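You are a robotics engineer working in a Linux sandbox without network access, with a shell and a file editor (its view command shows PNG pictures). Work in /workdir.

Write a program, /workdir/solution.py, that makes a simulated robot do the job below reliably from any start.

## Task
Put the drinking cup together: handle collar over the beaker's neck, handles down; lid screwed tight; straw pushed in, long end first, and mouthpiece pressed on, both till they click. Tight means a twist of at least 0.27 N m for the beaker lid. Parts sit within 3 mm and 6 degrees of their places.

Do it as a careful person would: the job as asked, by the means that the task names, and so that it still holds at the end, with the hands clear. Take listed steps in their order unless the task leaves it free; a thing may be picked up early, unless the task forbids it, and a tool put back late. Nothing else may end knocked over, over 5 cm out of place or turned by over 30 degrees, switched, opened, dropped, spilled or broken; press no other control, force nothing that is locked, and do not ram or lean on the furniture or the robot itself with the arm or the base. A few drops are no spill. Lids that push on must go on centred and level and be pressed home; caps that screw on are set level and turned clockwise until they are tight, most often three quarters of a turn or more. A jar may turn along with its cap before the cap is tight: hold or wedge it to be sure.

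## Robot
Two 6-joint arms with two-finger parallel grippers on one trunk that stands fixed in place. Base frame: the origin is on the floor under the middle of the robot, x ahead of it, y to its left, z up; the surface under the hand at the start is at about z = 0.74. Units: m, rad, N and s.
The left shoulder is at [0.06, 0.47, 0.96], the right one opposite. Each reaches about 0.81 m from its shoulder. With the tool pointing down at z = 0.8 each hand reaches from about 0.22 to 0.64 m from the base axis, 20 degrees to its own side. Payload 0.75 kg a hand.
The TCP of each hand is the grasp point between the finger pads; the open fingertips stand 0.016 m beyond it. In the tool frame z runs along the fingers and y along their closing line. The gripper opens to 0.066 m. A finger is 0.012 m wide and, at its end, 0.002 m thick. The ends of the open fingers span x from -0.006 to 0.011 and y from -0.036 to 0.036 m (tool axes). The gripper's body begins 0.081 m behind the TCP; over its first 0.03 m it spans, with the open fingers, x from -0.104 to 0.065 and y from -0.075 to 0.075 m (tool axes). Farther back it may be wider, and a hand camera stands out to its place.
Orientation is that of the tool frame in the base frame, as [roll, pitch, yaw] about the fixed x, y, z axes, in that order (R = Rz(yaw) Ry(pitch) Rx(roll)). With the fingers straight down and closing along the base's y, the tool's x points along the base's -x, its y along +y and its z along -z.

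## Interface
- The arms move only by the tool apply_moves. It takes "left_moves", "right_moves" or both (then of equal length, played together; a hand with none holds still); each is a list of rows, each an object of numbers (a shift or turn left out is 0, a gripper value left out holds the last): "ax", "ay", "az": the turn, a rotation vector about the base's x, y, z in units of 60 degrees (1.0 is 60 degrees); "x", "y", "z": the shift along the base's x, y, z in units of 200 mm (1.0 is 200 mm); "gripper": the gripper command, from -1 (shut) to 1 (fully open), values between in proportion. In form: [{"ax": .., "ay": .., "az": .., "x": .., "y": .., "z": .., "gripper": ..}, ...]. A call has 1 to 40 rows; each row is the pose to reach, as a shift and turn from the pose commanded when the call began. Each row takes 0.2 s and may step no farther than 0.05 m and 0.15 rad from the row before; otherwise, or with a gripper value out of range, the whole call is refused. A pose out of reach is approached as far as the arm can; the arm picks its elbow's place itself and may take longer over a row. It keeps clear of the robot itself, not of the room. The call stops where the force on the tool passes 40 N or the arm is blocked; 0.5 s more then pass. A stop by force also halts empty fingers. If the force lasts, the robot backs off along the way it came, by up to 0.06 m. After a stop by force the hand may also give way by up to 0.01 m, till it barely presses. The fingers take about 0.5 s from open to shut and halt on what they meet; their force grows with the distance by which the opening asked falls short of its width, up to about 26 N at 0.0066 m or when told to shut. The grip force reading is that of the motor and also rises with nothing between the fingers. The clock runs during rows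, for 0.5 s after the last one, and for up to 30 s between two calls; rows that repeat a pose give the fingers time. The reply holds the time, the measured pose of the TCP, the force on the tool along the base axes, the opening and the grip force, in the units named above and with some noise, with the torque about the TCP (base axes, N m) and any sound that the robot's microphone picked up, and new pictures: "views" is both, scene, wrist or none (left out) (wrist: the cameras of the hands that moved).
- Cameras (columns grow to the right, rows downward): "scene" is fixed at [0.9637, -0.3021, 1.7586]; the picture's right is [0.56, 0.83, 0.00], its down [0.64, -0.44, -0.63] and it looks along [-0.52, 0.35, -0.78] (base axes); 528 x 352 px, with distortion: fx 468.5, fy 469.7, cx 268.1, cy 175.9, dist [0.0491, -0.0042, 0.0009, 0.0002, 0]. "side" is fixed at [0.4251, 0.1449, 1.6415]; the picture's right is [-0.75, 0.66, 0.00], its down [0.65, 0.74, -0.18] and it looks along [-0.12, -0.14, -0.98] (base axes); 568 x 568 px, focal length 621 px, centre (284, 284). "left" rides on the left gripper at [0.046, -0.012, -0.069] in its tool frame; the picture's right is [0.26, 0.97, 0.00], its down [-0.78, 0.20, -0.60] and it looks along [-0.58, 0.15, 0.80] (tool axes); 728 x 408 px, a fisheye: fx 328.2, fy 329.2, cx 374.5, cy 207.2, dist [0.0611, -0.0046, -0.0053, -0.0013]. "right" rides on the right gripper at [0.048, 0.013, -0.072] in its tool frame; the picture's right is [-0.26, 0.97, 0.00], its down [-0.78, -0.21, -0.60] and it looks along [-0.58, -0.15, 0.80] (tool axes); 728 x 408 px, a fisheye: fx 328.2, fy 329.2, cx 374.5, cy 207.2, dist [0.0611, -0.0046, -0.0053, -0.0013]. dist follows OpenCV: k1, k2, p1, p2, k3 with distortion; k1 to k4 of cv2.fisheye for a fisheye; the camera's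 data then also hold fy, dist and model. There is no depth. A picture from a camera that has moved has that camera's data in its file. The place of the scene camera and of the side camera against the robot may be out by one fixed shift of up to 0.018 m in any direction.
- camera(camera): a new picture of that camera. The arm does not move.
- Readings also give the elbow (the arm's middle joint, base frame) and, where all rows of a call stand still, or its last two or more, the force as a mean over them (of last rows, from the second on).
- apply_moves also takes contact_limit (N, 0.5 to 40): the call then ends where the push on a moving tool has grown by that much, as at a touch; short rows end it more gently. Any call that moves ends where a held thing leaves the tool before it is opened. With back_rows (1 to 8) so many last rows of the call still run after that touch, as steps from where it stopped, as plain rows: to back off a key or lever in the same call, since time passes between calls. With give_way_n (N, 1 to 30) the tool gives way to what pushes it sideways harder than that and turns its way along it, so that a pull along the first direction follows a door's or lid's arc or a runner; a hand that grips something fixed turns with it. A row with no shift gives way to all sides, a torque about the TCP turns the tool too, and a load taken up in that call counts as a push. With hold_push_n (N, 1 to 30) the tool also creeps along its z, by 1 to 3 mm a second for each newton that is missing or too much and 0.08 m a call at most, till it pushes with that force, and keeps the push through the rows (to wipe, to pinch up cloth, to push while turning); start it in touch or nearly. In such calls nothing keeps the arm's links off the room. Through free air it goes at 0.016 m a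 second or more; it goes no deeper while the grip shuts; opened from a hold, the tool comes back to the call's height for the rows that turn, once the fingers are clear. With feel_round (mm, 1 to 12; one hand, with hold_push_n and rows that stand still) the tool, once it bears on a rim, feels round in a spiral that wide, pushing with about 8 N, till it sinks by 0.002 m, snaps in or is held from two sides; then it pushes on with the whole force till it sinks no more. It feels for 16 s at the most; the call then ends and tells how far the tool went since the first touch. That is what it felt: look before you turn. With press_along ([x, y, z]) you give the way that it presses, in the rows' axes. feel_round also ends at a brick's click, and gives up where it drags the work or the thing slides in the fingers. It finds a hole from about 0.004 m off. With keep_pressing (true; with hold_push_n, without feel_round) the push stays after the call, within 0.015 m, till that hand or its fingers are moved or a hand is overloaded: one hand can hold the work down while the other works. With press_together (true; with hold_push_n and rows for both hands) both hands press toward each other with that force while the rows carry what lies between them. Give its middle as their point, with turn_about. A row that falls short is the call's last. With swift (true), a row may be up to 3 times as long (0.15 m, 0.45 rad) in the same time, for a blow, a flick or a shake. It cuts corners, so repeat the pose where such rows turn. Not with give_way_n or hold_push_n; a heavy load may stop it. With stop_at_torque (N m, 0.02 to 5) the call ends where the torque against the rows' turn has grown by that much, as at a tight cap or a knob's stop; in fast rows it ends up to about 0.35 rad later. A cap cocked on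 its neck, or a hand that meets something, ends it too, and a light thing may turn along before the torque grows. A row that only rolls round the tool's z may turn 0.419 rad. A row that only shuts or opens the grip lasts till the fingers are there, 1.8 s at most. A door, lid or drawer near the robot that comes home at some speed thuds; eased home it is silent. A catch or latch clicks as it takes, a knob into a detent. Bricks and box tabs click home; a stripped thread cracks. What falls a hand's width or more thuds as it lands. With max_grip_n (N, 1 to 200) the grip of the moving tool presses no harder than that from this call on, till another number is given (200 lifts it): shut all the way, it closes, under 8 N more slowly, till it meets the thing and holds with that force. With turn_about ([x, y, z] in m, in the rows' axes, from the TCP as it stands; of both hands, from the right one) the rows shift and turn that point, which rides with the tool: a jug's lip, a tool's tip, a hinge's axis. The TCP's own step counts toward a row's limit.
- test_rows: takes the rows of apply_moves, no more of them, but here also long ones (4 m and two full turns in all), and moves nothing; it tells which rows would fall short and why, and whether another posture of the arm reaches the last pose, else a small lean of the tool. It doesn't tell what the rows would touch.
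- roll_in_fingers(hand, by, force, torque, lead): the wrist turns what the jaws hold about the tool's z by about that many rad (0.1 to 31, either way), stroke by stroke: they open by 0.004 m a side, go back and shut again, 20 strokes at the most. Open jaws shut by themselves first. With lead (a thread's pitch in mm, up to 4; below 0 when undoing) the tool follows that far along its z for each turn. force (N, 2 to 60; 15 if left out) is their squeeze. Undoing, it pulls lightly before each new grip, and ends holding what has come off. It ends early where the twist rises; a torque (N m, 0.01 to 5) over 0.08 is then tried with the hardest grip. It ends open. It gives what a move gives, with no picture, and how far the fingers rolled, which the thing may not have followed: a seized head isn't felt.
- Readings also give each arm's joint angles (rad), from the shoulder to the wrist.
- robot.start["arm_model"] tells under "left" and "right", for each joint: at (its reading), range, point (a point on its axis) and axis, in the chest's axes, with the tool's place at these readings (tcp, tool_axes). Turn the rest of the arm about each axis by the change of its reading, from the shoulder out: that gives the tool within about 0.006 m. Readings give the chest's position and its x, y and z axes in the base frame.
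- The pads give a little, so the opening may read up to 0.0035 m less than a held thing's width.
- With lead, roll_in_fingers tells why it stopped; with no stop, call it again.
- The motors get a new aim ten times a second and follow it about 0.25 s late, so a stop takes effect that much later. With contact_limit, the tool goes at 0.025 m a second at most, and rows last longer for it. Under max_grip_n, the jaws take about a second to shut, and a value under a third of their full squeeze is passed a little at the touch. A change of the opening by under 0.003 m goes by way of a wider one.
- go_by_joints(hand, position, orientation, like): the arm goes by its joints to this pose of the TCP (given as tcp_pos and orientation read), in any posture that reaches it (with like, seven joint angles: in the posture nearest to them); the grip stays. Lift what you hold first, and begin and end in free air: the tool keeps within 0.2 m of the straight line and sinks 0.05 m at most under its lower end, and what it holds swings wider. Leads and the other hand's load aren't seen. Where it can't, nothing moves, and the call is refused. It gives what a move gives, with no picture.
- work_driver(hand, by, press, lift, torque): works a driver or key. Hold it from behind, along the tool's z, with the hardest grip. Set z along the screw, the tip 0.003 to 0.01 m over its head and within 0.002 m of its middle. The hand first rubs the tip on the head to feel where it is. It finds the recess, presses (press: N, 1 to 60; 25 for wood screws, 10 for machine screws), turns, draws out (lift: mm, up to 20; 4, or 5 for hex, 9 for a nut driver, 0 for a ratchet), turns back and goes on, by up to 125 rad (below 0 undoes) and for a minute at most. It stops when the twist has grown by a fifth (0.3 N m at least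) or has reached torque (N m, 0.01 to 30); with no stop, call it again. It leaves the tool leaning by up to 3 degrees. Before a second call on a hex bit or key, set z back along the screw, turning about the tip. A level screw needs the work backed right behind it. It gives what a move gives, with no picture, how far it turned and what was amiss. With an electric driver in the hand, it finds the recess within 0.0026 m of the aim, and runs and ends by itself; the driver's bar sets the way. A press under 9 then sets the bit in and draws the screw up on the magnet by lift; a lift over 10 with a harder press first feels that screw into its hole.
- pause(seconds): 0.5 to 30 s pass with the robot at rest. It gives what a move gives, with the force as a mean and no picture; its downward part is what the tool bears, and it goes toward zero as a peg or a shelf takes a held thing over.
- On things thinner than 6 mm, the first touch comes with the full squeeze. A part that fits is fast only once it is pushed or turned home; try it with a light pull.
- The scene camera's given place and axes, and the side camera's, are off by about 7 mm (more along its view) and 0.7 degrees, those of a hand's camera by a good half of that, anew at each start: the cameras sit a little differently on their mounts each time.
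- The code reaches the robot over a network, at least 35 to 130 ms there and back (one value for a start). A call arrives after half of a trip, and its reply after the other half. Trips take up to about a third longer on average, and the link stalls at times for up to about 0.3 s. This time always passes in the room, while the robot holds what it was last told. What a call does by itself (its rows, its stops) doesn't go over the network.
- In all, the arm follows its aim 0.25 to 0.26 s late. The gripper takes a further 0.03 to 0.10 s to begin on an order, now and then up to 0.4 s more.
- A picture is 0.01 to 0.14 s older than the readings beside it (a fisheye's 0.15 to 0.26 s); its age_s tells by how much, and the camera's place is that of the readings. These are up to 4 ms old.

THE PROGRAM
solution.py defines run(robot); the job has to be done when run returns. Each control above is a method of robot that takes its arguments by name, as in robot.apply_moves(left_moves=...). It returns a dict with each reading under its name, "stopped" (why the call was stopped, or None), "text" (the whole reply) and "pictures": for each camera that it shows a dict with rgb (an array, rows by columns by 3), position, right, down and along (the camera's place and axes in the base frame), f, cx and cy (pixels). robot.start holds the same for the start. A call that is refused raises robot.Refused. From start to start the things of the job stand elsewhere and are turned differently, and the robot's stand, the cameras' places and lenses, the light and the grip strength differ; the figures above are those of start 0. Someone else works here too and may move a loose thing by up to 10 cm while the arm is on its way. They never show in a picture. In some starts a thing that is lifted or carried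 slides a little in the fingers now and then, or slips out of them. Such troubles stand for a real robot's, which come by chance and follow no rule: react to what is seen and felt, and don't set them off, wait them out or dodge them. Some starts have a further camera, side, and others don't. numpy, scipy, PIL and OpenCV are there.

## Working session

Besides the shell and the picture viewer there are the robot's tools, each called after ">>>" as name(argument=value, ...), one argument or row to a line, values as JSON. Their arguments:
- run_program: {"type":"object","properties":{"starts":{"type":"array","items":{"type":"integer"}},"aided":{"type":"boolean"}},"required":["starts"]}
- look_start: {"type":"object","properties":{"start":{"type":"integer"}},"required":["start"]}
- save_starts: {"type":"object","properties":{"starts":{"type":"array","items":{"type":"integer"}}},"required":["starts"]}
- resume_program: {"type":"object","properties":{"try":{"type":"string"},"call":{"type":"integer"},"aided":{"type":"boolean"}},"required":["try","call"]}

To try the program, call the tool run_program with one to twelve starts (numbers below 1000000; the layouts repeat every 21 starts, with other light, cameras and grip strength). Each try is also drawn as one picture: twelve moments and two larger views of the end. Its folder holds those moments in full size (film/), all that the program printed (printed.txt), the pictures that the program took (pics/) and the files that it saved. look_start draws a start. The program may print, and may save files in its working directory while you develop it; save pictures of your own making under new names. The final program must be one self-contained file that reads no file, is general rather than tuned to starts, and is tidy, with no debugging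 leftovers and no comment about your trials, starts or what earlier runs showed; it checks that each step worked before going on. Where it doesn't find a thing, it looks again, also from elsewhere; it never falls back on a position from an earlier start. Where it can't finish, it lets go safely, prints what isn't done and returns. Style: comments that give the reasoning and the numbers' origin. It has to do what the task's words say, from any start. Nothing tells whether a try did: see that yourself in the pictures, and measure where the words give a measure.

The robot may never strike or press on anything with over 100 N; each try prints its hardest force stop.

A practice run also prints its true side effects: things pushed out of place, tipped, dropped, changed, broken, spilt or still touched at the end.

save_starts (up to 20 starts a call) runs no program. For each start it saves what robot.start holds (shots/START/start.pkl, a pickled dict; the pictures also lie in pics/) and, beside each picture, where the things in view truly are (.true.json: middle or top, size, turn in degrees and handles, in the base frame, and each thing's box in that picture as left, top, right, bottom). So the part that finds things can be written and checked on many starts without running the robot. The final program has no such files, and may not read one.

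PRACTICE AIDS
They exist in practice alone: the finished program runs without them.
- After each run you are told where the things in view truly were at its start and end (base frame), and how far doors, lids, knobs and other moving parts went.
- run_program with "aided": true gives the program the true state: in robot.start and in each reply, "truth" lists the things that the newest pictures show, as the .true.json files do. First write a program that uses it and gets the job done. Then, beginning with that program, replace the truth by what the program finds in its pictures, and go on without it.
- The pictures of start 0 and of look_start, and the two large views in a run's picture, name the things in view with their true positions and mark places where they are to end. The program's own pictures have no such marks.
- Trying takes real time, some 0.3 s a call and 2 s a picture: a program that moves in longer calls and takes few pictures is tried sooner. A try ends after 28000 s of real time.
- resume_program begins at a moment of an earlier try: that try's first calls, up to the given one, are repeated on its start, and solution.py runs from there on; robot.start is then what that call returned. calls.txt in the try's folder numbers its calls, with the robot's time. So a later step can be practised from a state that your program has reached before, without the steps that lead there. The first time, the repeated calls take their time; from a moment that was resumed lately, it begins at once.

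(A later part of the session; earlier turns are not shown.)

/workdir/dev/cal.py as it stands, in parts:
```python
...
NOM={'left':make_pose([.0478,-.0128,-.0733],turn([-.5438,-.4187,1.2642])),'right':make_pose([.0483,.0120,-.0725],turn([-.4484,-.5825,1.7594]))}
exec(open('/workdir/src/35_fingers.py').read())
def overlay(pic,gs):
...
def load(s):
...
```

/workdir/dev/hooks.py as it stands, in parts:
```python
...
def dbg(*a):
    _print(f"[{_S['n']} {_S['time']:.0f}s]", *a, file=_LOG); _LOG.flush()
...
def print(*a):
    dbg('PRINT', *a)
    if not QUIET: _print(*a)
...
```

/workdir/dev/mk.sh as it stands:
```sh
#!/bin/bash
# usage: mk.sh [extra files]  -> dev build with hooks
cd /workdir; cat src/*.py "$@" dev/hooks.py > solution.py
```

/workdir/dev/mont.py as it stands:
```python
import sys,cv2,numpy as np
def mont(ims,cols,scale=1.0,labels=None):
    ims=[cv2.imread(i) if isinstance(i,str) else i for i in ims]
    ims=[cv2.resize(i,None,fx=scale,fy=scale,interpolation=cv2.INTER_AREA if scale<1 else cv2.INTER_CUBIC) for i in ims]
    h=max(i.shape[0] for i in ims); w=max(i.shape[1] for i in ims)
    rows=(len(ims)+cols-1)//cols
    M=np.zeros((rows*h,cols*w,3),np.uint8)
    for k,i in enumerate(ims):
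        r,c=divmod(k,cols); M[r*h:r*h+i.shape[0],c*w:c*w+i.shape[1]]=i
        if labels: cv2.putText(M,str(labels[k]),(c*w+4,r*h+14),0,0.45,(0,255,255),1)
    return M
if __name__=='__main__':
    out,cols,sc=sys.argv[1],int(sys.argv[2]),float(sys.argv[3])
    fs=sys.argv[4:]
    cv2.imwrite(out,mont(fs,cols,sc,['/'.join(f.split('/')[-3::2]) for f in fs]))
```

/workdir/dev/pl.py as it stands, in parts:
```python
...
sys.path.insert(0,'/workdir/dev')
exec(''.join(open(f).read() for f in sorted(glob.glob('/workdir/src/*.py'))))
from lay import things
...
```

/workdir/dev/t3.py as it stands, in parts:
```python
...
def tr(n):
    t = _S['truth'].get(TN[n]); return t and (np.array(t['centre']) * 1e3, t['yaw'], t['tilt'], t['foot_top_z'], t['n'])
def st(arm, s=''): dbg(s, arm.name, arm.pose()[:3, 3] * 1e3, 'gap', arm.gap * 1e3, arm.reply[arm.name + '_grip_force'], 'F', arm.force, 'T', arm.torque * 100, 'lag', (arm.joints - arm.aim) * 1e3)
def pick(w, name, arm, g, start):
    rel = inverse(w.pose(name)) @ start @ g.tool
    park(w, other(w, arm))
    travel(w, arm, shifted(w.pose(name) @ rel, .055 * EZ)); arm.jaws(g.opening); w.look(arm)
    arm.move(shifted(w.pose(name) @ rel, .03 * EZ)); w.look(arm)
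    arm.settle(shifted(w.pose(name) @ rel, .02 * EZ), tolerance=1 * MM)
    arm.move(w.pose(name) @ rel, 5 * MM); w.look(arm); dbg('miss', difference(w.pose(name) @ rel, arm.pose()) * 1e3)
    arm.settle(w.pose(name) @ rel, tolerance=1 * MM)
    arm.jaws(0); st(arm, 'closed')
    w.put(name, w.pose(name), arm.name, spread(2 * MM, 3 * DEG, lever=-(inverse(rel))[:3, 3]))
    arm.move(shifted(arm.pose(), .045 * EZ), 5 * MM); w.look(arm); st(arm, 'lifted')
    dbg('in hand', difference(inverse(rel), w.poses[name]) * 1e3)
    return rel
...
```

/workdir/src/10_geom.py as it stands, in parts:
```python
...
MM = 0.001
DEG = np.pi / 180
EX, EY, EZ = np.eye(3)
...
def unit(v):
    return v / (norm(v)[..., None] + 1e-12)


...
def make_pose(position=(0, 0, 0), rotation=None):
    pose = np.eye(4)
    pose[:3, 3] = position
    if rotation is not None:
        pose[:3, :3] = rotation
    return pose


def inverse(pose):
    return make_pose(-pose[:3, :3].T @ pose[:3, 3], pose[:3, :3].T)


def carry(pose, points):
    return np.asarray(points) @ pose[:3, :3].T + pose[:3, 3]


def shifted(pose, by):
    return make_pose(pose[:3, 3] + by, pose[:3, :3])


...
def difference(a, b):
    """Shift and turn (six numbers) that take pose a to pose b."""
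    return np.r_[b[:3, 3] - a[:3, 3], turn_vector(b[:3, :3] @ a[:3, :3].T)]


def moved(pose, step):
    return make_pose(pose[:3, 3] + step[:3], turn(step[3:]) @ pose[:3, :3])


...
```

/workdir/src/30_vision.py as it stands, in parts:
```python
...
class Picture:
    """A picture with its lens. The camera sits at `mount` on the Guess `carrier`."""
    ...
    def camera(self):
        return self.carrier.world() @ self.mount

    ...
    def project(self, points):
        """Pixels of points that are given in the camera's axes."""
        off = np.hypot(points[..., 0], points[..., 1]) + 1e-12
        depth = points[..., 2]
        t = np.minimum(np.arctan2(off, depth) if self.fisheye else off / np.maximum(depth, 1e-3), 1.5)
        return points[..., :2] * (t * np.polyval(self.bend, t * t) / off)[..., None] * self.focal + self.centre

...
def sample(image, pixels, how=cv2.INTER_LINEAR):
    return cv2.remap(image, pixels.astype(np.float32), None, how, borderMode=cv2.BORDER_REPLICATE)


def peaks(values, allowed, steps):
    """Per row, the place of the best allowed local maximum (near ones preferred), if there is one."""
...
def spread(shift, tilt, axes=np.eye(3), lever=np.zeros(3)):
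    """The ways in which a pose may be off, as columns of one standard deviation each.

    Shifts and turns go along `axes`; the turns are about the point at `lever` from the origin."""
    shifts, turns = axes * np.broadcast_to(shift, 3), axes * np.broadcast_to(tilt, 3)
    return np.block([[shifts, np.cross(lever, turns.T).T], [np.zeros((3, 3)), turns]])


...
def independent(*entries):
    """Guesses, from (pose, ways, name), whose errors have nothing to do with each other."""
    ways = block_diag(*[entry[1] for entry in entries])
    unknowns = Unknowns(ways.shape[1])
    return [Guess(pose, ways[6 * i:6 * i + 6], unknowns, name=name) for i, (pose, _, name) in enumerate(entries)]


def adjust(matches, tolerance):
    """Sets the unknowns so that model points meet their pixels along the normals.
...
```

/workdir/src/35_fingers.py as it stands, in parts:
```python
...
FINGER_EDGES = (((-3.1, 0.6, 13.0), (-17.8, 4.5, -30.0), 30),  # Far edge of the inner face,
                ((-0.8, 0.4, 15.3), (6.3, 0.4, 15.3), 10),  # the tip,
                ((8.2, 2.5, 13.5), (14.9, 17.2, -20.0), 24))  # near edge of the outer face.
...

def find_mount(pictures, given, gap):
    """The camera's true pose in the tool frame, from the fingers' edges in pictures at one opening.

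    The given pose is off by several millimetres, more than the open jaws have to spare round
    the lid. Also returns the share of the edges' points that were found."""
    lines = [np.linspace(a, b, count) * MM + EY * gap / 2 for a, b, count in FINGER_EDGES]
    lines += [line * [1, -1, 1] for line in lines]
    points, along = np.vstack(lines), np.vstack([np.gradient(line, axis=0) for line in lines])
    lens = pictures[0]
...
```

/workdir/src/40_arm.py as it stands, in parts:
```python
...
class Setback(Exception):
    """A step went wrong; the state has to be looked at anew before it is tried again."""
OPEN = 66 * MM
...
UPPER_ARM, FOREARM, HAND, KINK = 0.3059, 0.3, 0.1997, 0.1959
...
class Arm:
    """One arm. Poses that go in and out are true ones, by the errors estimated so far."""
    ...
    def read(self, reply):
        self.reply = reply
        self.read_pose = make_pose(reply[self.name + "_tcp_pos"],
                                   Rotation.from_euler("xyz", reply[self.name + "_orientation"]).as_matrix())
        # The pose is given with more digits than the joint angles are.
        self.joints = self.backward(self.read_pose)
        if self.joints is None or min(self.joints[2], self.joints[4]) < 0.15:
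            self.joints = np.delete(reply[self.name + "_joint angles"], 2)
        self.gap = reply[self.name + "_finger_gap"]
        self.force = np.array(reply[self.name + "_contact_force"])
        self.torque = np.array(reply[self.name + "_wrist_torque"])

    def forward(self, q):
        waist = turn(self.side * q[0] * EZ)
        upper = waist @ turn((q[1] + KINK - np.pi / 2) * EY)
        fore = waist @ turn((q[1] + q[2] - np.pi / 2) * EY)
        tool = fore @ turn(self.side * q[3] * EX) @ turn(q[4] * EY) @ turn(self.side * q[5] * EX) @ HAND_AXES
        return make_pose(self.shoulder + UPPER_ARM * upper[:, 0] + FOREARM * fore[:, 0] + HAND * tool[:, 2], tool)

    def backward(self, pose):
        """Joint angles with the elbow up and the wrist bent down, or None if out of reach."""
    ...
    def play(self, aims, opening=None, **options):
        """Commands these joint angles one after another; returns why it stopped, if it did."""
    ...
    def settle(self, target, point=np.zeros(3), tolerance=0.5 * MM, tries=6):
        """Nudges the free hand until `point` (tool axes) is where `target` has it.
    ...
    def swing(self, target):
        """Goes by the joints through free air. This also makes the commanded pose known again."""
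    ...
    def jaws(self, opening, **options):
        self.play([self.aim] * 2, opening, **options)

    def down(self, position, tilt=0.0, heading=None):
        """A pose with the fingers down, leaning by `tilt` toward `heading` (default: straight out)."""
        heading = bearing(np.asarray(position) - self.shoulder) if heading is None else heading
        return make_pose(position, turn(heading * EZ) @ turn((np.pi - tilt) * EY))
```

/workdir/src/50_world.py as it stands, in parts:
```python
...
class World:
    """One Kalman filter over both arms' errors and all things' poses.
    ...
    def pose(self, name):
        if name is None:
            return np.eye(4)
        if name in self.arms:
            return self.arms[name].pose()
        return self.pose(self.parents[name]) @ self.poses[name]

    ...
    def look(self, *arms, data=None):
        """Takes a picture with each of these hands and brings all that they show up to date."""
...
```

View /tmp/m.png

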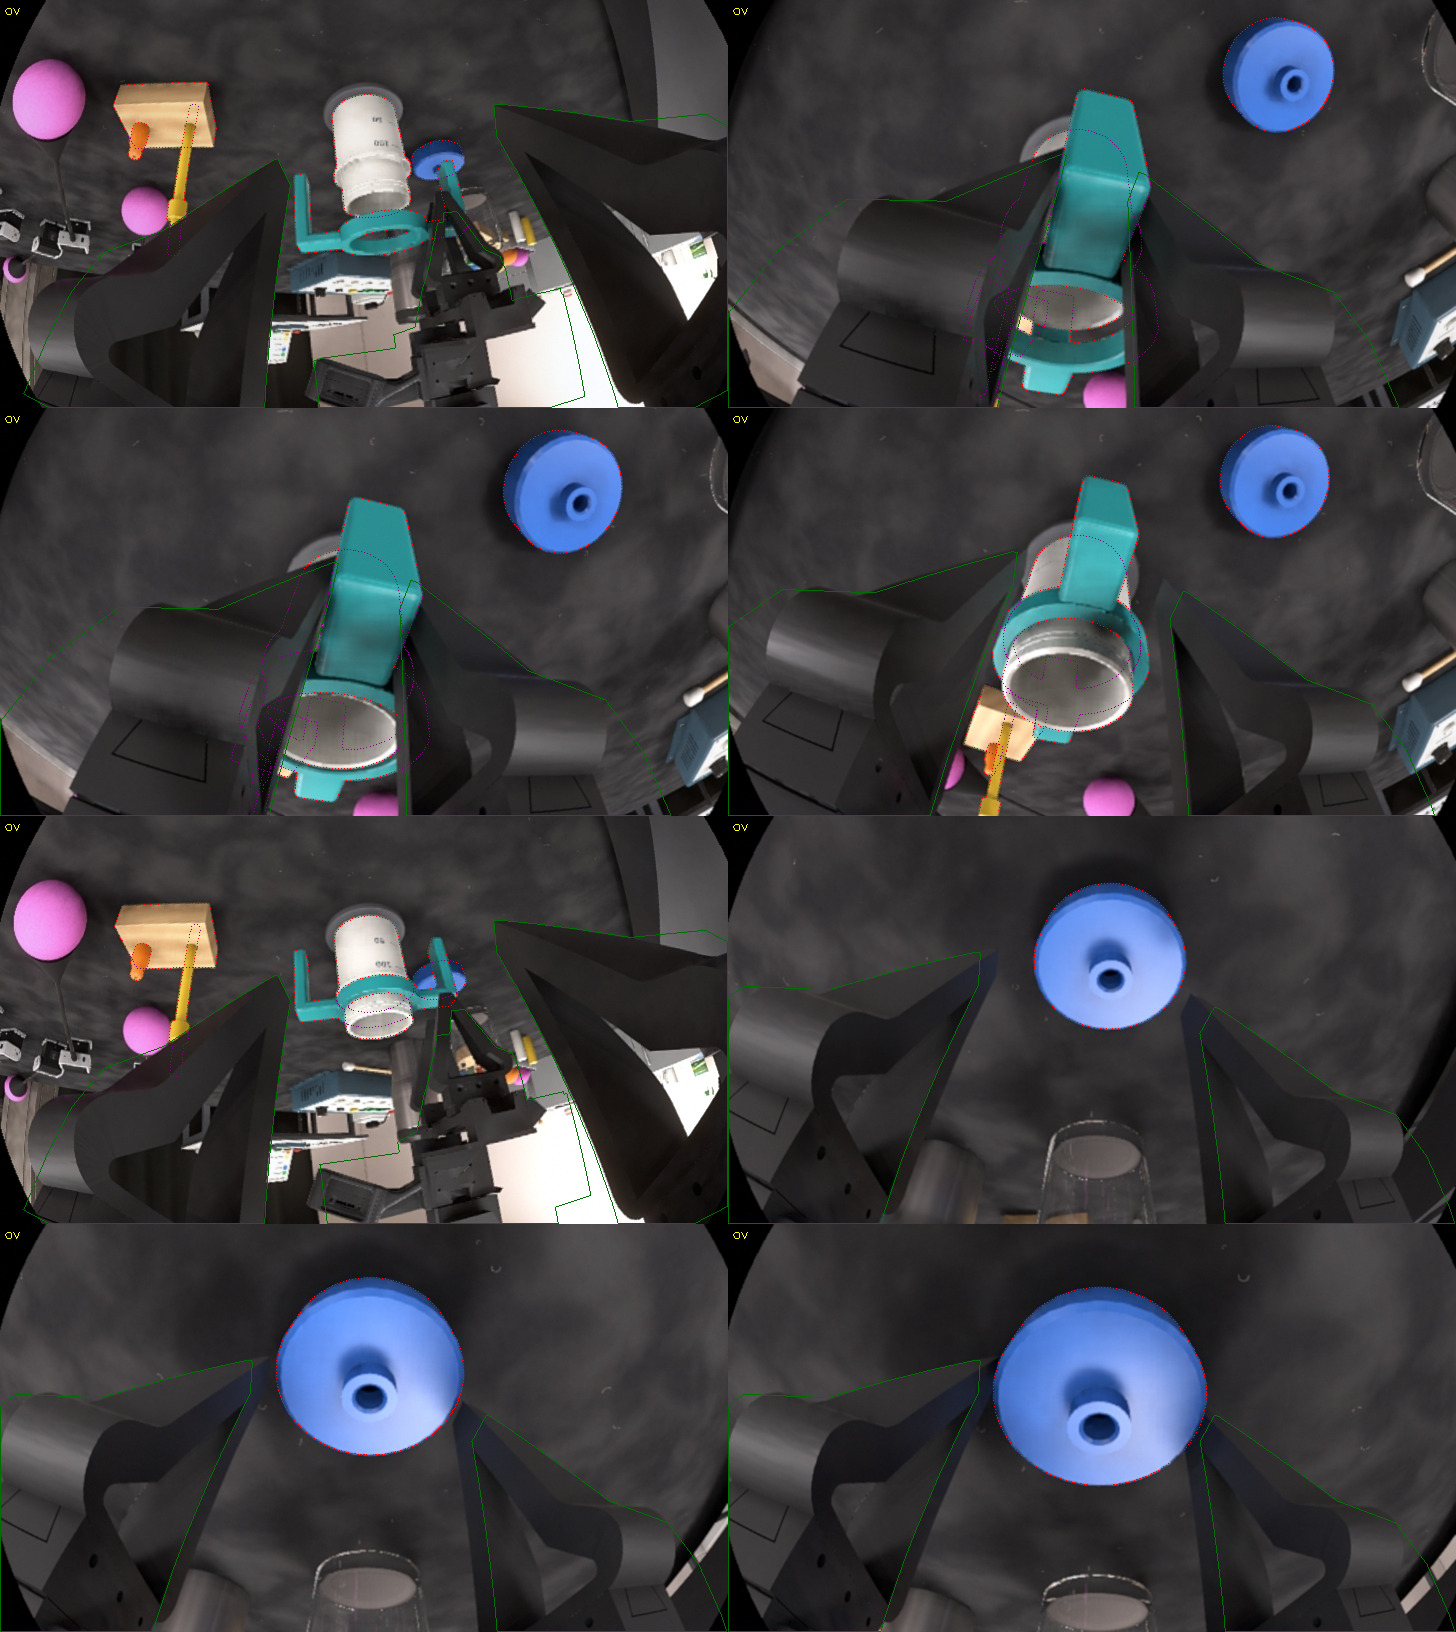

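```bash
cd /workdir/runs/007_start0 && head -5 log.txt | cut -c1-200; python3 - <<'E'
import pickle
s,c=pickle.load(open('calls.pkl','rb'))
for i,(k,kw,r) in enumerate(c,1):
    if k!='camera' and (i<24 or i>46): print(i,k,r['left_finger_gap'],r['left_grip_force'],[m.get('gripper') for m in kw.get('left_moves',[])][:2], r['left_tcp_pos'])
E
python3 ../../dev/mont.py /tmp/m.png 2 1.0 ov/0004_left.jpg ov/0013_left.jpg ov/0018_left.jpg ov/0023_left.jpg
```

```text
[2 1s] mount 0.8203125
[4 3s] mount 0.9375
[4 3s] look l  bea 104/104[-4  2  0] col 130/133[ 0 -3  0] lid 81/82[-1  2  0] MISSING {'holder'} 0.7s
[4 3s] look r  bea 43/43[-3  2  0] col 38/38[-1  0  0] hol 57/57[-6  1 -4] str 50/63[-5  1  0] mou 23/25[-7  1  0]t0/2  0.5s
[6 6s] look l  bea 126/129[ 0 -1  0] col 132/145[ 6 -8  0] lid 87/87[ 5 -1  0] hol 38/49[-7 -4 -4] str 56/72[-6 -2  0]  0.2s
1 go_by_joints 0.0661 0.1 [] [0.2689, 0.1197, 1.0285]
3 go_by_joints 0.0661 0.0 [] [0.2688, 0.1199, 1.0286]
5 go_by_joints 0.0661 0.1 [] [0.3662, 0.1381, 0.9744]
7 go_by_joints 0.0661 0.0 [] [0.3658, 0.1379, 0.9728]
9 go_by_joints 0.0661 0.0 [] [0.3658, 0.138, 0.9726]
10 go_by_joints 0.0661 0.1 [] [0.5219, 0.1508, 0.9284]
11 apply_moves 0.0661 0.1 [None, None] [0.5205, 0.1496, 0.8424]
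12 apply_moves 0.0458 0.1 [0.3939393939393938, 0.3939393939393938] [0.5215, 0.1484, 0.8423]
14 apply_moves 0.0458 0.1 [None, None] [0.5189, 0.1646, 0.8158]
16 apply_moves 0.0458 0.1 [None] [0.5201, 0.1633, 0.8074]
17 apply_moves 0.0458 0.1 [None, None] [0.519, 0.1643, 0.7855]
19 apply_moves 0.0458 0.1 [None] [0.5195, 0.1639, 0.786]
20 apply_moves 0.0458 0.0 [None] [0.5203, 0.1632, 0.7873]
21 apply_moves 0.0195 25.9 [-1.0, -1.0] [0.5202, 0.1627, 0.7874]
22 apply_moves 0.0195 25.9 [None, None] [0.5201, 0.1626, 0.8308]
47 apply_moves 0.046 0.1 [0.3939393939393938, 0.3939393939393938] [0.3594, 0.0864, 0.809]
48 apply_moves 0.046 0.1 [None, None] [0.3585, 0.0857, 0.8475]
51 apply_moves 0.046 0.0 [] [0.3589, 0.0854, 0.8485]
52 go_by_joints 0.046 0.2 [] [0.359, 0.0853, 0.849]
53 apply_moves 0.046 0.0 [None, None] [0.3581, 0.0852, 0.9265]
54 go_by_joints 0.046 0.0 [] [0.4039, 0.174, 0.9255]
55 apply_moves 0.046 0.1 [None, None] [0.4046, 0.1756, 0.7997]
56 apply_moves 0.0663 0.1 [1.0, 1.0] [0.4042, 0.1756, 0.7986]
58 apply_moves 0.0663 0.0 [None, None] [0.4027, 0.1871, 0.7738]
60 apply_moves 0.0663 0.1 [None] [0.4029, 0.1871, 0.7628]
61 apply_moves 0.0664 0.3 [None, None] [0.404, 0.187, 0.7583]
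63 apply_moves 0.0663 0.0 [None, None] [0.4037, 0.1871, 0.7587]
```

View /tmp/m.png

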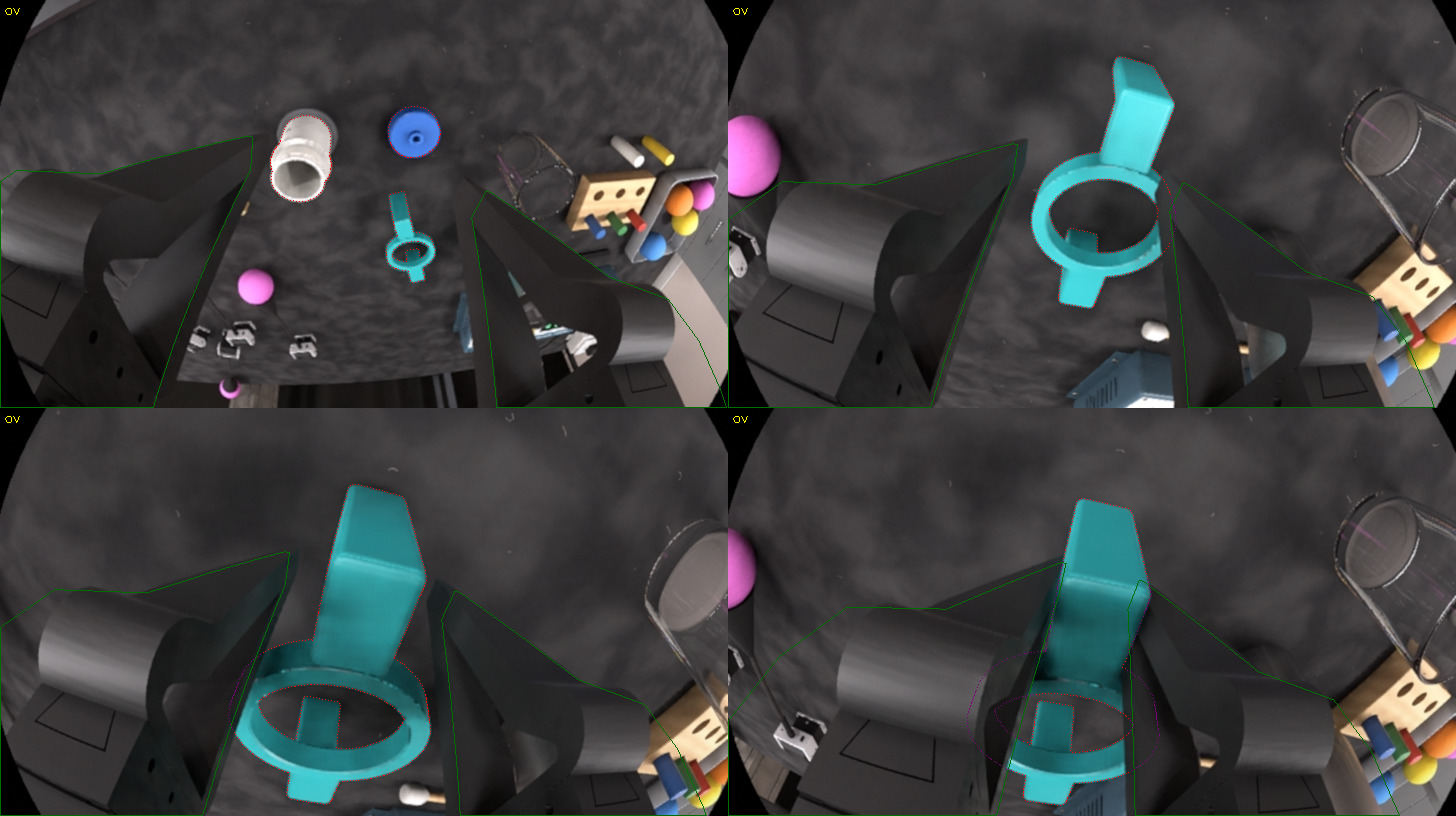

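```bash
cd /workdir && python3 - <<'E'
p='src/35_fingers.py'; s=open(p).read()
a=s.index('def find_mount')
s=s[:a]+'''def find_mount(pictures, gaps):
    """The camera's true pose in the tool frame, from the fingers' edges at several openings.

    The given pose is off by several millimetres, more than the open jaws have to spare round
    the lid. Also returns the share of the edges' points that were found."""
    lens = copy.copy(pictures[0])
    lines = [np.linspace(a, b, count) * [1, side, 1] * MM for a, b, count in FINGER_EDGES for side in (1, -1)]
    shut = np.vstack(lines)
    points = np.vstack([shut + np.sign(shut) * EY * gap / 2 for gap in gaps])
    along = np.vstack([np.gradient(line, axis=0) for line in lines] * len(gaps))
    # Dark fingers before a dark table: the logarithm evens the contrast out.
    logs = [np.log(cv2.GaussianBlur(p.rgb.mean(2), (0, 0), 0.8) + 10) for p in pictures]
    slopes = [np.dstack([cv2.Sobel(image, -1, 1, 0), cv2.Sobel(image, -1, 0, 1)]) / 8 for image in logs]

    def layout(view):
        pixels = lens.project(carry(view, points))
        return pixels, unit(lens.project(carry(view, points + along / 10)) - pixels)[:, ::-1] * [1, -1]

    def contrast(pixels, normals):
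        """Evidence of an edge across each normal; no single strong edge may outweigh the rest."""
        found = np.vstack([sample(*pair) for pair in zip(slopes, np.split(pixels, len(gaps)))])
        across = abs((found * normals[:, None]).sum(2))
        askew = abs((found * (normals[:, ::-1] * [1, -1])[:, None]).sum(2))
        clean = np.maximum(across - askew, 0)
        return clean / (clean + 0.04)

    def refined(view):
        lens.carrier, tool = independent((np.eye(4), spread(0, 0), None), (view, spread(3 * MM, 0.3 * DEG), None))
        for reach in (5, 3, 2):
            pixels, normals = layout(tool.pose())
            steps = np.arange(-reach, reach + 0.1, 0.5)
            values = contrast(pixels[:, None] + normals[:, None] * steps[:, None], normals)
            values = cv2.GaussianBlur(values, (5, 1), 0)
            offsets, found = peaks(values, values > 0.15, steps)
            adjust([(lens, tool, points[found], normals[found], (pixels + normals * offsets[:, None])[found], 0.7)],
                   0.5 * reach)
        return values[:, len(steps) // 2].mean(), inverse(tool.pose()), (found & (abs(offsets) < 1)).mean()

    given, lens.mount = inverse(lens.mount), np.eye(4)
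    starts = []
    for depth in np.arange(-12, 12.1, 1.5):
        shifts = np.array(list(itertools.product(*[np.arange(-12, 12.1, 0.6)] * 2, [depth]))) * MM
        scores = contrast(lens.project(carry(given, points)[:, None] + shifts), layout(given)[1]).mean(0)
        starts.append((scores.max(), shifted(given, shifts[scores.argmax()])))
    starts.sort(key=lambda item: -item[0])
    return max((refined(view) for _, view in starts[:6]), key=lambda item: item[0])[1:]


'''
open(p,'w').write(s)
E
cat > dev/t1.py <<'E'
def begin(robot):
    w = World(robot); data = {}
    for arm in w.arms.values():
        ds = [robot.start['pictures'][arm.name]]; gaps = [arm.gap]; d0 = ds[0]
        given = inverse(arm.read_pose) @ make_pose(d0['position'], Rotation.from_matrix(np.c_[d0['right'], d0['down'], d0['along']]).as_matrix())
        arm.swing(arm.down([0.27, -arm.side * 0.12, 1.03], 0, arm.side * 0.3))
        for o in (8 * MM, 35 * MM, OPEN):
            arm.jaws(o); ds.append(robot.camera(camera=arm.name)['pictures'][arm.name]); gaps.append(arm.gap)
        data[arm.name] = ds[-1]
        arm.grey = np.median(ds[-1]['rgb'][:200, 150:550].reshape(-1, 3), 0)
        t0 = time.process_time()
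        arm.mount, sh = find_mount([Picture(d, None, given, arm.grey) for d in ds], gaps); dbg('mount', sh, difference(given, arm.mount) * 1e3, gaps, time.process_time() - t0)
    L, R = w.arms.values()
    w.look(L, data=data); w.look(R, data=data)
    for arm in (L, R):
        arm.swing(arm.down([0.36, -arm.side * 0.14, 0.99], 0.2)); w.look(arm)
    return w, L, R
E
python3 - <<'E'
p='/workdir/dev/t3.py'; s=open(p).read()
s=s.replace("    arm.settle(w.pose(name) @ rel, tolerance=1 * MM)\n","    if abs(difference(w.pose(name) @ rel, arm.pose())[2]) > .005: raise Setback('blocked')\n")
open(p,'w').write(s)
E
dev/mk.sh dev/t1.py dev/t3.py
```

```text
(no output)
```

>>> run_program(
  starts=[0],
  aided=true,
)

```text
start 0: the program ran to its end; ended at 128 s after 138 calls; force stops 0; side effects: none; picture: runs/008_start0/film.png
truly, at the start (base frame, m): drinking beaker middle [0.392, 0.052, 0.789], turned -74.0 degrees; handle collar middle [0.559, 0.17, 0.771], turned -169.0 degrees; beaker lid middle [0.4, 0.181, 0.753], turned -23.0 degrees; valve straw middle [0.468, -0.081, 0.808], turned -61.0 degrees; mouthpiece middle [0.49, -0.119, 0.778], turned -61.0 degrees; foam ball middle [0.476, -0.201, 0.772], turned -87.0 degrees; straw holder middle [0.479, -0.1, 0.756], turned -61.0 degrees; second target rod middle [0.552, -0.196, 0.774], turned to -0.0 degrees (shut 0.0, open 8.0); lid middle [0.58, 0.33, 0.9], turned -60.0 degrees; tumbler middle [0.445, 0.33, 0.786], turned -90.0 degrees; travel mug middle [0.58, 0.33, 0.816], turned -60.0 degrees; foam ball middle [0.641, -0.087, 0.772], turned -83.0 degrees; foam ball middle [0.508, -0.392, 0.773], turned -75.0 degrees; fifth target rod middle [0.567, -0.377, 0.774], turned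 to 0.0 degrees (shut 0.0, open 8.0); first target rod middle [0.701, -0.08, 0.774], turned to -0.0 degrees (shut 0.0, open 8.0)
truly, at the end (base frame, m): drinking beaker middle [0.395, 0.049, 0.789], turned -82.0 degrees; handle collar middle [0.394, 0.051, 0.793], turned 125.0 degrees; beaker lid middle [0.395, 0.049, 0.839], turned 81.0 degrees; valve straw middle [0.468, -0.081, 0.808], turned -61.0 degrees; mouthpiece middle [0.49, -0.119, 0.778], turned -61.0 degrees; straw holder middle [0.479, -0.1, 0.756], turned -61.0 degrees; foam ball middle [0.476, -0.201, 0.772], turned -87.0 degrees; foam ball middle [0.641, -0.087, 0.772], turned -83.0 degrees; tumbler middle [0.445, 0.33, 0.786], turned -90.0 degrees; second target rod middle [0.552, -0.196, 0.774], turned to -0.0 degrees (shut 0.0, open 8.0); lid middle [0.58, 0.33, 0.9], turned -60.0 degrees; travel mug middle [0.58, 0.33, 0.816], turned -60.0 degrees; first target rod middle [0.701, -0.08, 0.774], turned to -0.0 degrees (shut 0.0, open 8.0); foam ball middle [0.508, -0.392, 0.773], turned -75.0 degrees
truly, parts that move: second target rod turns from 0 (shut) to 8 (open) degrees: -0 at the start, -0 to -0 on the way, -0 at the end; fifth target rod turns from 0 (shut) to 8 (open) degrees: 0 at the start, 0 to 0 on the way, 0 at the end; first target rod turns from 0 (shut) to 8 (open) degrees: -0 at the start, -0 to -0 on the way, -0 at the end; seventh target button slides from 0 (shut) to 3 (open) mm: -0 at the start, -0 to -0 on the way, -0 at the end; sixth target button slides from 0 (shut) to 3 (open) mm: -0 at the start, -0 to -0 on the way, -0 at the end
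```

```bash
cd /workdir/runs/008_start0 && grep -E 'mount|in hand|LEFT' log.txt | cut -c1-200;  sed -n '/PLAN lid/,$p' log.txt | cut -c1-200 | grep -v '^  ' | sed 's/array//g'
```

```text
[7 5s] mount 0.83203125 [ 11.4   1.4 -11.3   0.    5.4   7.3] [0.0661, 0.0082, 0.035, 0.066] 1.434250296
[14 12s] mount 0.73828125 [-1.9 -4.3  0.  -6.5 -6.7  9.5] [0.066, 0.0083, 0.0353, 0.0658] 1.626401134
[32 33s] in hand [-1.6 -0.6 -4.4  8.5 -3.9  1. ]
[63 59s] LEFT collar [ 0.5  0.1 22.8] 0.12932364462875418 (array([393.,  52., 793.]), 132.0, 0, [0.762, 0.824], 63) (array([392.,  52., 789.]), -74.0, 0, [0.74, 0.838], 63)
[78 77s] in hand [ -0.2  -0.1  -1.  -13.8  -5.3   1.5]
[138 127s] LEFT lid [ 0.1 -0.2 86.2] 0.25276766499223674 (array([395.,  49., 839.]), 81.0, 0, [0.826, 0.852], 138) (array([395.,  49., 789.]), -82.0, 0, [0.74, 0.838], 138)
[63 59s] PLAN lid 0.20789892635918797 left
[70 69s] look l  lid 231/234[-5  3  0]  0.1s
[72 70s] look l  lid 257/267[-5  4  0]  0.1s
[75 73s] look l  lid 300/311[-5  3  0]  0.1s
[75 73s] miss [ 1.4 -1.2 -0.  -3.6 -2.8  0.8]
[76 74s] closed left [398.2 182.1 759. ] gap 60.3 25.9 F [ 1.2 -0.9  1.4] T [ 8. 19.  3.] lag [-1.9  7.   8.4 -0.2 -3.5 -1.1]
[78 77s] look l  lid 247/257[-5  3  1]  0.1s
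[78 77s] lifted left [398.  181.3 803.4] gap 60.3 25.5 F [ 0.7 -1.2 -6.2] T [-15. -15.   3.] lag [-0.2 34.2 10.7  1.6  1.  -1. ]
[78 77s] in hand [ -0.2  -0.1  -1.  -13.8  -5.3   1.5]
[81 82s] watch 2.3129558799077365 [276.7 -62.5 904. ]
[86 88s] look lr  bea 62/64[-4  2  0] col 271/288[-5  2  1] lid 225/238[-5  2  0]t3/3 hol 83/84[-4  2 -4] str 73/82[-4  2 -1] mou 32/36[-5  2  0]  0.4s
[86 88s] hover [ 4.  -4.   5.5] 2.6588439594501296 (([389.,  56., 853.]), 40.0, 3, [0.838, 0.868], 86) (([392.,  52., 789.]), -74.0, 0, [0.74, 0.838], 86)
[90 90s] look lr  bea 63/69[-4  2  0] col 268/280[-5  2  1] lid 284/295[-5  3 -1] hol 84/84[-4  2 -4] str 75/82[-4  2 -1] mou 32/36[-5  2  0]  0.4s
[90 90s] hover [-0.2 -0.7  0. ] 0.3018500881893225 (([393.,  52., 859.]), 40.0, 0, [0.846, 0.872], 90) (([392.,  52., 789.]), -74.0, 0, [0.74, 0.838], 90)
[98 96s] look lr  bea 70/71[-4  2  0] col 267/272[-5  2  1] lid 275/290[-5  2  0] hol 83/84[-4  2 -4] str 74/80[-4  2  0] mou 31/36[-5  2  0]  0.4s
[98 96s] hover [-0.2 -0.1  0.4] 0.10916924053551788 (([393.,  52., 858.]), 40.0, 0, [0.845, 0.871], 98) (([392.,  52., 789.]), -74.0, 0, [0.74, 0.838], 98)
[99 98s] 8 [-0.   0.5 -2.   3.6  1.  -1.6]
[99 98s]  left [387.9  54.2 853.2] gap 60.3 26.5 F [ 0.7 -0.5  3.1] T [11. 17. -1.] lag [-1.8  8.1 -1.8  1.7  6.7 -0.9]
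[100 98s] look r  bea 58/58[-4  2  0] col 165/169[-4  2  1] lid 38/38[-4  2  0] hol 82/84[-4  2 -4] str 73/80[-4  2  0] mou 31/36[-5  2  0]  0.2s
[100 98s] (([392.,  52., 848.]), 40.0, 0, [0.835, 0.862], 100) (([392.,  52., 789.]), -74.0, 0, [0.74, 0.838], 100)
[101 99s] 14 [-0.6  0.5 -1.5  3.4  1.2 -2.7]
[101 99s]  left [387.3  54.2 847.7] gap 60.3 26.2 F [ 1.7 -0.8  3.2] T [14. 17.  2.] lag [-1.1  6.3 -0.1 -3.2  6.7 -3.7]
[102 99s] look r  bea 58/58[-4  2  0] col 163/167[-4  2  1] lid 32/32[-5  2  0] hol 83/83[-4  2 -4] str 72/80[-3  2  0] mou 32/36[-4  2  0]  0.2s
[102 99s] (([392.,  52., 843.]), 40.0, 0, [0.829, 0.856], 102) (([392.,  52., 789.]), -74.0, 0, [0.74, 0.838], 102)
[103 100s] 20 [-0.3 -0.4  3.2  1.1 -0.5 -1.9]
[103 100s]  left [387.6  53.4 846.3] gap 60.3 25.6 F [ 1.3 -0.3 14.3] T [36. 12.  2.] lag [ 0.1  1.1 -6.9 -3.1 15.7 -2.3]
[104 100s] look r  bea 58/58[-5  2  0] col 158/165[-4  3  1] lid 33/33[-4  1  0] hol 81/83[-4  2 -4] str 73/79[-3  2  0] mou 31/36[-4  2  0]  0.2s
[104 100s] (([392.,  52., 842.]), 40.0, 0, [0.828, 0.855], 104) (([392.,  52., 789.]), -74.0, 0, [0.74, 0.838], 104)
[105 102s] 26 [ -0.   -1.4   9.  -12.7  -5.2  -1.2]
[105 102s]  left [387.8  52.4 846.2] gap 60.3 25.9 F [-1.3  0.7 18.3] T [40. 13. -7.] lag [  1.6 -13.4  -0.3   2.1  10.   -4.7]
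[106 102s] look r  bea 57/57[-5  2  0]t1/0 col 157/161[-4  2  1]t1/1 lid 32/32[-4  1 -1]t1/0 hol 83/83[-4  2 -4] str 75/80[-4  2  0] mou 32/36[-4  1  0]  0.2s
[106 102s] (([392.,  51., 842.]), 40.0, 1, [0.829, 0.855], 106) (([392.,  51., 789.]), -74.0, 1, [0.74, 0.839], 106)
[107 104s] None
[107 104s]  left [388.9  52.9 845.8] gap 60.199999999999996 25.3 F [-1.7  2.  15.8] T [34. 33. -1.] lag [ -1.1 -12.9  -0.1   3.2   7.7  10.4]
[108 104s] (([394.,  51., 841.]), 18.0, 0, [0.828, 0.854], 108) (([394.,  51., 789.]), -77.0, 0, [0.74, 0.838], 108)
[109 105s] None
[109 105s]  left [389.1  52.7 845.7] gap 60.3 25.8 F [-1.6  2.2 14.9] T [30. 74.  2.] lag [ -0.5 -11.   -3.1   1.6   9.8  13. ]
[110 105s] (([394.,  51., 841.]), -5.0, 0, [0.828, 0.854], 110) (([394.,  51., 789.]), -77.0, 0, [0.74, 0.838], 110)
[111 107s] None
[111 107s]  left [389.2  52.7 845.3] gap 60.3 25.7 F [ 1.  -1.5 17.3] T [48. 59.  3.] lag [ -0.8 -10.1  -3.3   2.1   9.4  14.8]
[112 107s] (([394.,  51., 841.]), -28.0, 0, [0.828, 0.854], 112) (([394.,  51., 789.]), -78.0, 0, [0.74, 0.838], 112)
[113 108s] None
[113 108s]  left [389.3  52.7 845.1] gap 60.3 25.7 F [-4.6  5.9 13.2] T [10.  1.  3.] lag [ -0.9 -10.5  -1.7   2.1   7.    8.3]
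[114 108s] (([394.,  51., 841.]), -51.0, 0, [0.828, 0.854], 114) (([394.,  51., 789.]), -78.0, 0, [0.74, 0.838], 114)
[115 110s] None
[115 110s]  left [389.4  52.8 844.8] gap 60.3 26.1 F [-5.5  7.5 10.9] T [-19. -23.   4.] lag [ -1.8 -11.4   0.7   3.5   3.8   7.1]
[116 110s] (([394.,  50., 841.]), -74.0, 0, [0.828, 0.854], 116) (([394.,  50., 789.]), -78.0, 0, [0.74, 0.838], 116)
[117 112s] None
[117 112s]  left [390.   52.4 844.8] gap 60.199999999999996 25.8 F [-5.2  7.6 12.2] T [-44.   2.   6.] lag [-1.9 -9.4 -3.   2.8  4.6  8.9]
[118 112s] (([395.,  50., 841.]), -97.0, 0, [0.827, 0.854], 118) (([395.,  50., 789.]), -79.0, 0, [0.74, 0.839], 118)
[119 113s] None
[119 113s]  left [390.5  52.8 844.5] gap 60.1 26.0 F [ 1.1  0.6 13.2] T [-9. 38.  2.] lag [-2.3 -9.6 -1.3  0.4  2.1 11.8]
[120 113s] (([395.,  50., 840.]), -119.0, 0, [0.827, 0.853], 120) (([395.,  50., 789.]), -80.0, 0, [0.74, 0.838], 120)
[121 115s] None
[121 115s]  left [390.4  52.8 844.3] gap 60.1 25.4 F [-0.6  1.3 11.9] T [-14.  35.   1.] lag [-2.4 -9.7 -0.3  1.2  1.1 14.9]
[122 115s] (([395.,  50., 840.]), -142.0, 0, [0.827, 0.853], 122) (([395.,  50., 789.]), -80.0, 0, [0.74, 0.838], 122)
[123 116s] None
[123 116s]  left [391.1  52.5 843.7] gap 60.1 25.0 F [-2.   4.  11.1] T [-14.  27.   2.] lag [-2.5 -6.5 -4.2 -0.2  2.4 13. ]
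[124 116s] (([395.,  50., 840.]), -164.0, 0, [0.827, 0.853], 124) (([395.,  50., 789.]), -80.0, 0, [0.74, 0.838], 124)
[125 118s] None
[125 118s]  left [391.1  52.2 843.5] gap 59.9 25.6 F [-4.6  5.1 10.2] T [-16.  22.   7.] lag [-2.9 -5.8 -4.9  1.5  1.5 17.3]
[126 118s] (([395.,  49., 840.]), 173.0, 0, [0.827, 0.853], 126) (([395.,  49., 789.]), -81.0, 0, [0.74, 0.838], 126)
[127 119s] None
[127 119s]  left [391.1  52.  843.3] gap 59.9 25.1 F [ 2.4 -2.6 11.9] T [48. 33. -2.] lag [-2.1 -4.  -7.6 -0.1  3.6 11. ]
[128 119s] (([395.,  49., 840.]), 150.0, 0, [0.826, 0.853], 128) (([395.,  49., 789.]), -82.0, 0, [0.74, 0.839], 128)
[129 121s] None
[129 121s]  left [391.3  51.6 843. ] gap 59.9 25.3 F [ 4.6 -6.3 13.5] T [58. 23.  0.] lag [-2.1 -4.  -6.4  0.6 -0.3  8. ]
[130 121s] (([395.,  49., 839.]), 127.0, 0, [0.826, 0.853], 130) (([395.,  49., 789.]), -82.0, 0, [0.74, 0.838], 130)
[131 122s] None
[131 122s]  left [391.4  51.3 842.7] gap 59.9 25.1 F [ 5.9 -6.5 12.1] T [58. 13.  0.] lag [-1.6 -5.5 -2.4  0.  -6.8  4.5]
[132 122s] (([395.,  49., 839.]), 103.0, 0, [0.826, 0.852], 132) (([395.,  49., 789.]), -82.0, 0, [0.74, 0.838], 132)
[133 124s] None
[133 124s]  left [390.6  50.8 842.6] gap 59.9 24.8 F [-3.5  3.4  7.8] T [-51.  -9.   5.] lag [-0.1 -5.1 -2.9  0.5 -5.8 15.5]
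[134 124s] (([394.,  49., 839.]), 81.0, 0, [0.826, 0.852], 134) (([395.,  49., 789.]), -82.0, 0, [0.74, 0.839], 134)
[138 127s] look lr  bea 63/74[-4  3  0] col 318/328[-3  2  1] lid 268/279[-4  2  0] hol 83/83[-3  2 -4] str 71/76[-3  2  0] mou 31/36[-4  1  1]  0.4s
[138 127s] LEFT lid [ 0.1 -0.2 86.2] 0.25276766499223674 (([395.,  49., 839.]), 81.0, 0, [0.826, 0.852], 138) (([395.,  49., 789.]), -82.0, 0, [0.74, 0.838], 138)
```

```bash
cd /workdir && cat > dev/t4.py <<'E'
def run(robot):
    arm = Arm(robot, 'left')
    arm.aim = arm.joints - np.array([-0.1, -5.1, -2.9, 0.5, -5.8, 15.5]) * 1e-3
    for k in range(2):
        arm.jaws(OPEN); st(arm, 'open')
        a = arm.aim.copy(); a[5] = 2.8; arm.play([a]); arm.jaws(0); st(arm, 'regrip')
        for i in range(22):
            a = arm.aim.copy(); a[5] += .25 * arm.side
            arm.play([a]); st(arm); robot.camera(camera='scene'); dbg(tr('lid'), tr('beaker'))
            if abs(arm.torque[2]) > .6: return
E
python3 - <<'E'
p='/workdir/dev/t4.py'; s=open(p).read()
s=s.replace("        arm.jaws(OPEN); st(arm, 'open')\n","        a = arm.aim.copy(); a[1] -= .03; arm.play([a]); arm.jaws(OPEN); st(arm, 'open')\n").replace("st(arm, 'regrip')","a = arm.aim.copy(); a[1] += .03; arm.play([a]); st(arm, 'regrip')").replace('range(2)','range(1)')
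open(p,'w').write(s)
E
dev/mk.sh dev/t1.py dev/t3.py dev/t4.py; head -3 runs/008_start0/calls.txt; sed -n 134,137p runs/008_start0/calls.txt | cut -c1-150
cat > dev/stiff.py <<'E'
import sys,pickle,glob,time,types
exec(''.join(open(f).read() for f in sorted(glob.glob('/workdir/src/*.py'))))
np.set_printoptions(precision=3,suppress=True,linewidth=200)
X=[];Y=[];Q=[]
for f in sys.argv[1:]:
  s,c=pickle.load(open(f+'/calls.pkl','rb'))
  for h in('left','right'):
    a=Arm(types.SimpleNamespace(start=s),h); cmd=None
    for k,kw,r in c:
        if k=='camera' or isinstance(r,str): continue
        if k=='go_by_joints' and kw['hand']==h: cmd=make_pose(kw['position'],Rotation.from_euler('xyz',kw['orientation']).as_matrix())
        elif h+'_moves' in kw and cmd is not None:
            m=kw[h+'_moves'][-1]; cmd=moved(cmd,np.array([m[x] for x in("x","y","z","ax","ay","az")])*np.repeat([.2,60*DEG],3))
        else: continue
        if r['stopped']: cmd=None; continue
        a.read(r); q=a.joints
        J=np.array([difference(a.forward(q),a.forward(q+d))/1e-5 for d in 1e-5*np.eye(6)])
        X.append(q-a.backward(cmd)); Y.append(J@np.r_[a.force,a.torque]); Q.append([1,np.cos(q[1]+KINK-np.pi/2),np.cos(q[1]+q[2]-np.pi/2),np.cos(q[1]+q[2]+q[4]-np.pi/2)])
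X,Y,Q=map(np.array,(X,Y,Q))
for j in range(6):
    A=np.c_[X[:,j],Q]; p=np.linalg.lstsq(A,Y[:,j],rcond=None)[0]; 
    B=np.c_[Y[:,j],Q]; p2=np.linalg.lstsq(B,X[:,j],rcond=None)[0]
    print(j,p,1/p2[0],'res',(A@p-Y[:,j]).std(),'torque pct',np.percentile(Y[:,j],[5,25,50,75,95]))
E
python3 dev/stiff.py runs/006_start0 runs/007_start0 runs/008_start0
```

```text
1 1.0 s go_by_joints
2 2.4 s apply_moves
3 2.5 s camera
134 124.0 s camera
135 125.4 s apply_moves
136 127.4 s apply_moves
137 127.7 s camera
0 [15.209  0.128 -0.199 -0.018 -0.429] 1188.865243865742 res 0.25223032081200547 torque pct [-0.508 -0.208 -0.058  0.143  0.342]
1 [97.407 -1.791 -0.255 -0.411  2.454] 250.84488331772974 res 1.8912790351652071 torque pct [-6.562 -1.258 -0.025  0.748  2.026]
2 [213.187   1.464   0.255  -3.862   0.918] 345.96586158787517 res 1.2840332354517927 torque pct [-3.728 -2.306 -0.949  0.766  2.927]
3 [14.413 -0.143  0.024  0.149 -0.011] 219.41886224510793 res 0.1407475537607479 torque pct [-0.202 -0.084 -0.003  0.093  0.251]
4 [-51.98    3.326   2.286  -5.59    3.456] -1282.1168054446107 res 1.3502216791753447 torque pct [-2.659 -1.448 -0.14   0.821  2.151]
5 [ 2.619  0.01   0.017 -0.025  0.049] 16.702762893601637 res 0.029248545369227906 torque pct [-0.045 -0.019  0.006  0.026  0.05 ]
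```

>>> resume_program(
  try="008_start0",
  call=133,
  aided=true,
)

```text
start 0: the program ran to its end; ended at 126 s after 3 calls; force stops 0; side effects: none; picture: runs/009_start0/film.png
truly, at the start (base frame, m): drinking beaker middle [0.392, 0.052, 0.789], turned -74.0 degrees; handle collar middle [0.559, 0.17, 0.771], turned -169.0 degrees; beaker lid middle [0.4, 0.181, 0.753], turned -23.0 degrees; valve straw middle [0.468, -0.081, 0.808], turned -61.0 degrees; mouthpiece middle [0.49, -0.119, 0.778], turned -61.0 degrees; foam ball middle [0.476, -0.201, 0.772], turned -87.0 degrees; straw holder middle [0.479, -0.1, 0.756], turned -61.0 degrees; second target rod middle [0.552, -0.196, 0.774], turned to -0.0 degrees (shut 0.0, open 8.0); lid middle [0.58, 0.33, 0.9], turned -60.0 degrees; tumbler middle [0.445, 0.33, 0.786], turned -90.0 degrees; travel mug middle [0.58, 0.33, 0.816], turned -60.0 degrees; foam ball middle [0.641, -0.087, 0.772], turned -83.0 degrees; foam ball middle [0.508, -0.392, 0.773], turned -75.0 degrees; fifth target rod middle [0.567, -0.377, 0.774], turned to 0.0 degrees (shut 0.0, open 8.0); first target rod middle [0.701, -0.08, 0.774], turned to -0.0 degrees (shut 0.0, open 8.0)
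truly, at the end (base frame, m): drinking beaker middle [0.395, 0.049, 0.789], turned -81.0 degrees; handle collar middle [0.395, 0.05, 0.793], turned 125.0 degrees; beaker lid middle [0.395, 0.049, 0.839], turned 81.0 degrees; valve straw middle [0.468, -0.081, 0.808], turned -61.0 degrees; mouthpiece middle [0.49, -0.119, 0.778], turned -61.0 degrees; straw holder middle [0.479, -0.1, 0.756], turned -61.0 degrees; foam ball middle [0.476, -0.201, 0.772], turned -87.0 degrees; foam ball middle [0.641, -0.087, 0.772], turned -83.0 degrees; tumbler middle [0.445, 0.33, 0.786], turned -90.0 degrees; second target rod middle [0.552, -0.196, 0.774], turned to -0.0 degrees (shut 0.0, open 8.0); travel mug middle [0.58, 0.33, 0.816], turned -60.0 degrees; first target rod middle [0.701, -0.08, 0.774], turned to -0.0 degrees (shut 0.0, open 8.0); lid middle [0.58, 0.33, 0.9], turned -60.0 degrees; foam ball middle [0.508, -0.392, 0.773], turned -75.0 degrees; fifth target rod middle [0.567, -0.377, 0.774], turned to 0.0 degrees (shut 0.0, open 8.0)
truly, parts that move: second target rod turns from 0 (shut) to 8 (open) degrees: -0 at the start, -0 to -0 on the way, -0 at the end; fifth target rod turns from 0 (shut) to 8 (open) degrees: 0 at the start, 0 to 0 on the way, 0 at the end; first target rod turns from 0 (shut) to 8 (open) degrees: -0 at the start, -0 to -0 on the way, -0 at the end; seventh target button slides from 0 (shut) to 3 (open) mm: -0 at the start, -0 to -0 on the way, -0 at the end; sixth target button slides from 0 (shut) to 3 (open) mm: -0 at the start, -0 to -0 on the way, -0 at the end
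CRASH  k)(**kw)
               ~~~~~~~~~~~~~~~~^^^^^^
           ~~~~~~~~~~~~^^
Refused: row 1 steps farther than a row can; nothing moved
```

```bash
cd /workdir/runs/009* && cat log.txt | cut -c1-200 | grep -v '^  ' | sed 's/array//g'
```

```text
[2 126s] open left [392.7  49.9 847.7] gap 66.0 0.1 F [ 3.2 -4.4 -0.3] T [-17.  -6.   5.] lag [-0.6 22.2  2.2 -0.8 -3.5  4.6]
[3 126s] REFUSED apply_moves row 1 steps farther than a row can; nothing moved
[3 126s] Traceback (most recent call last):
Refused: row 1 steps farther than a row can; nothing moved
```

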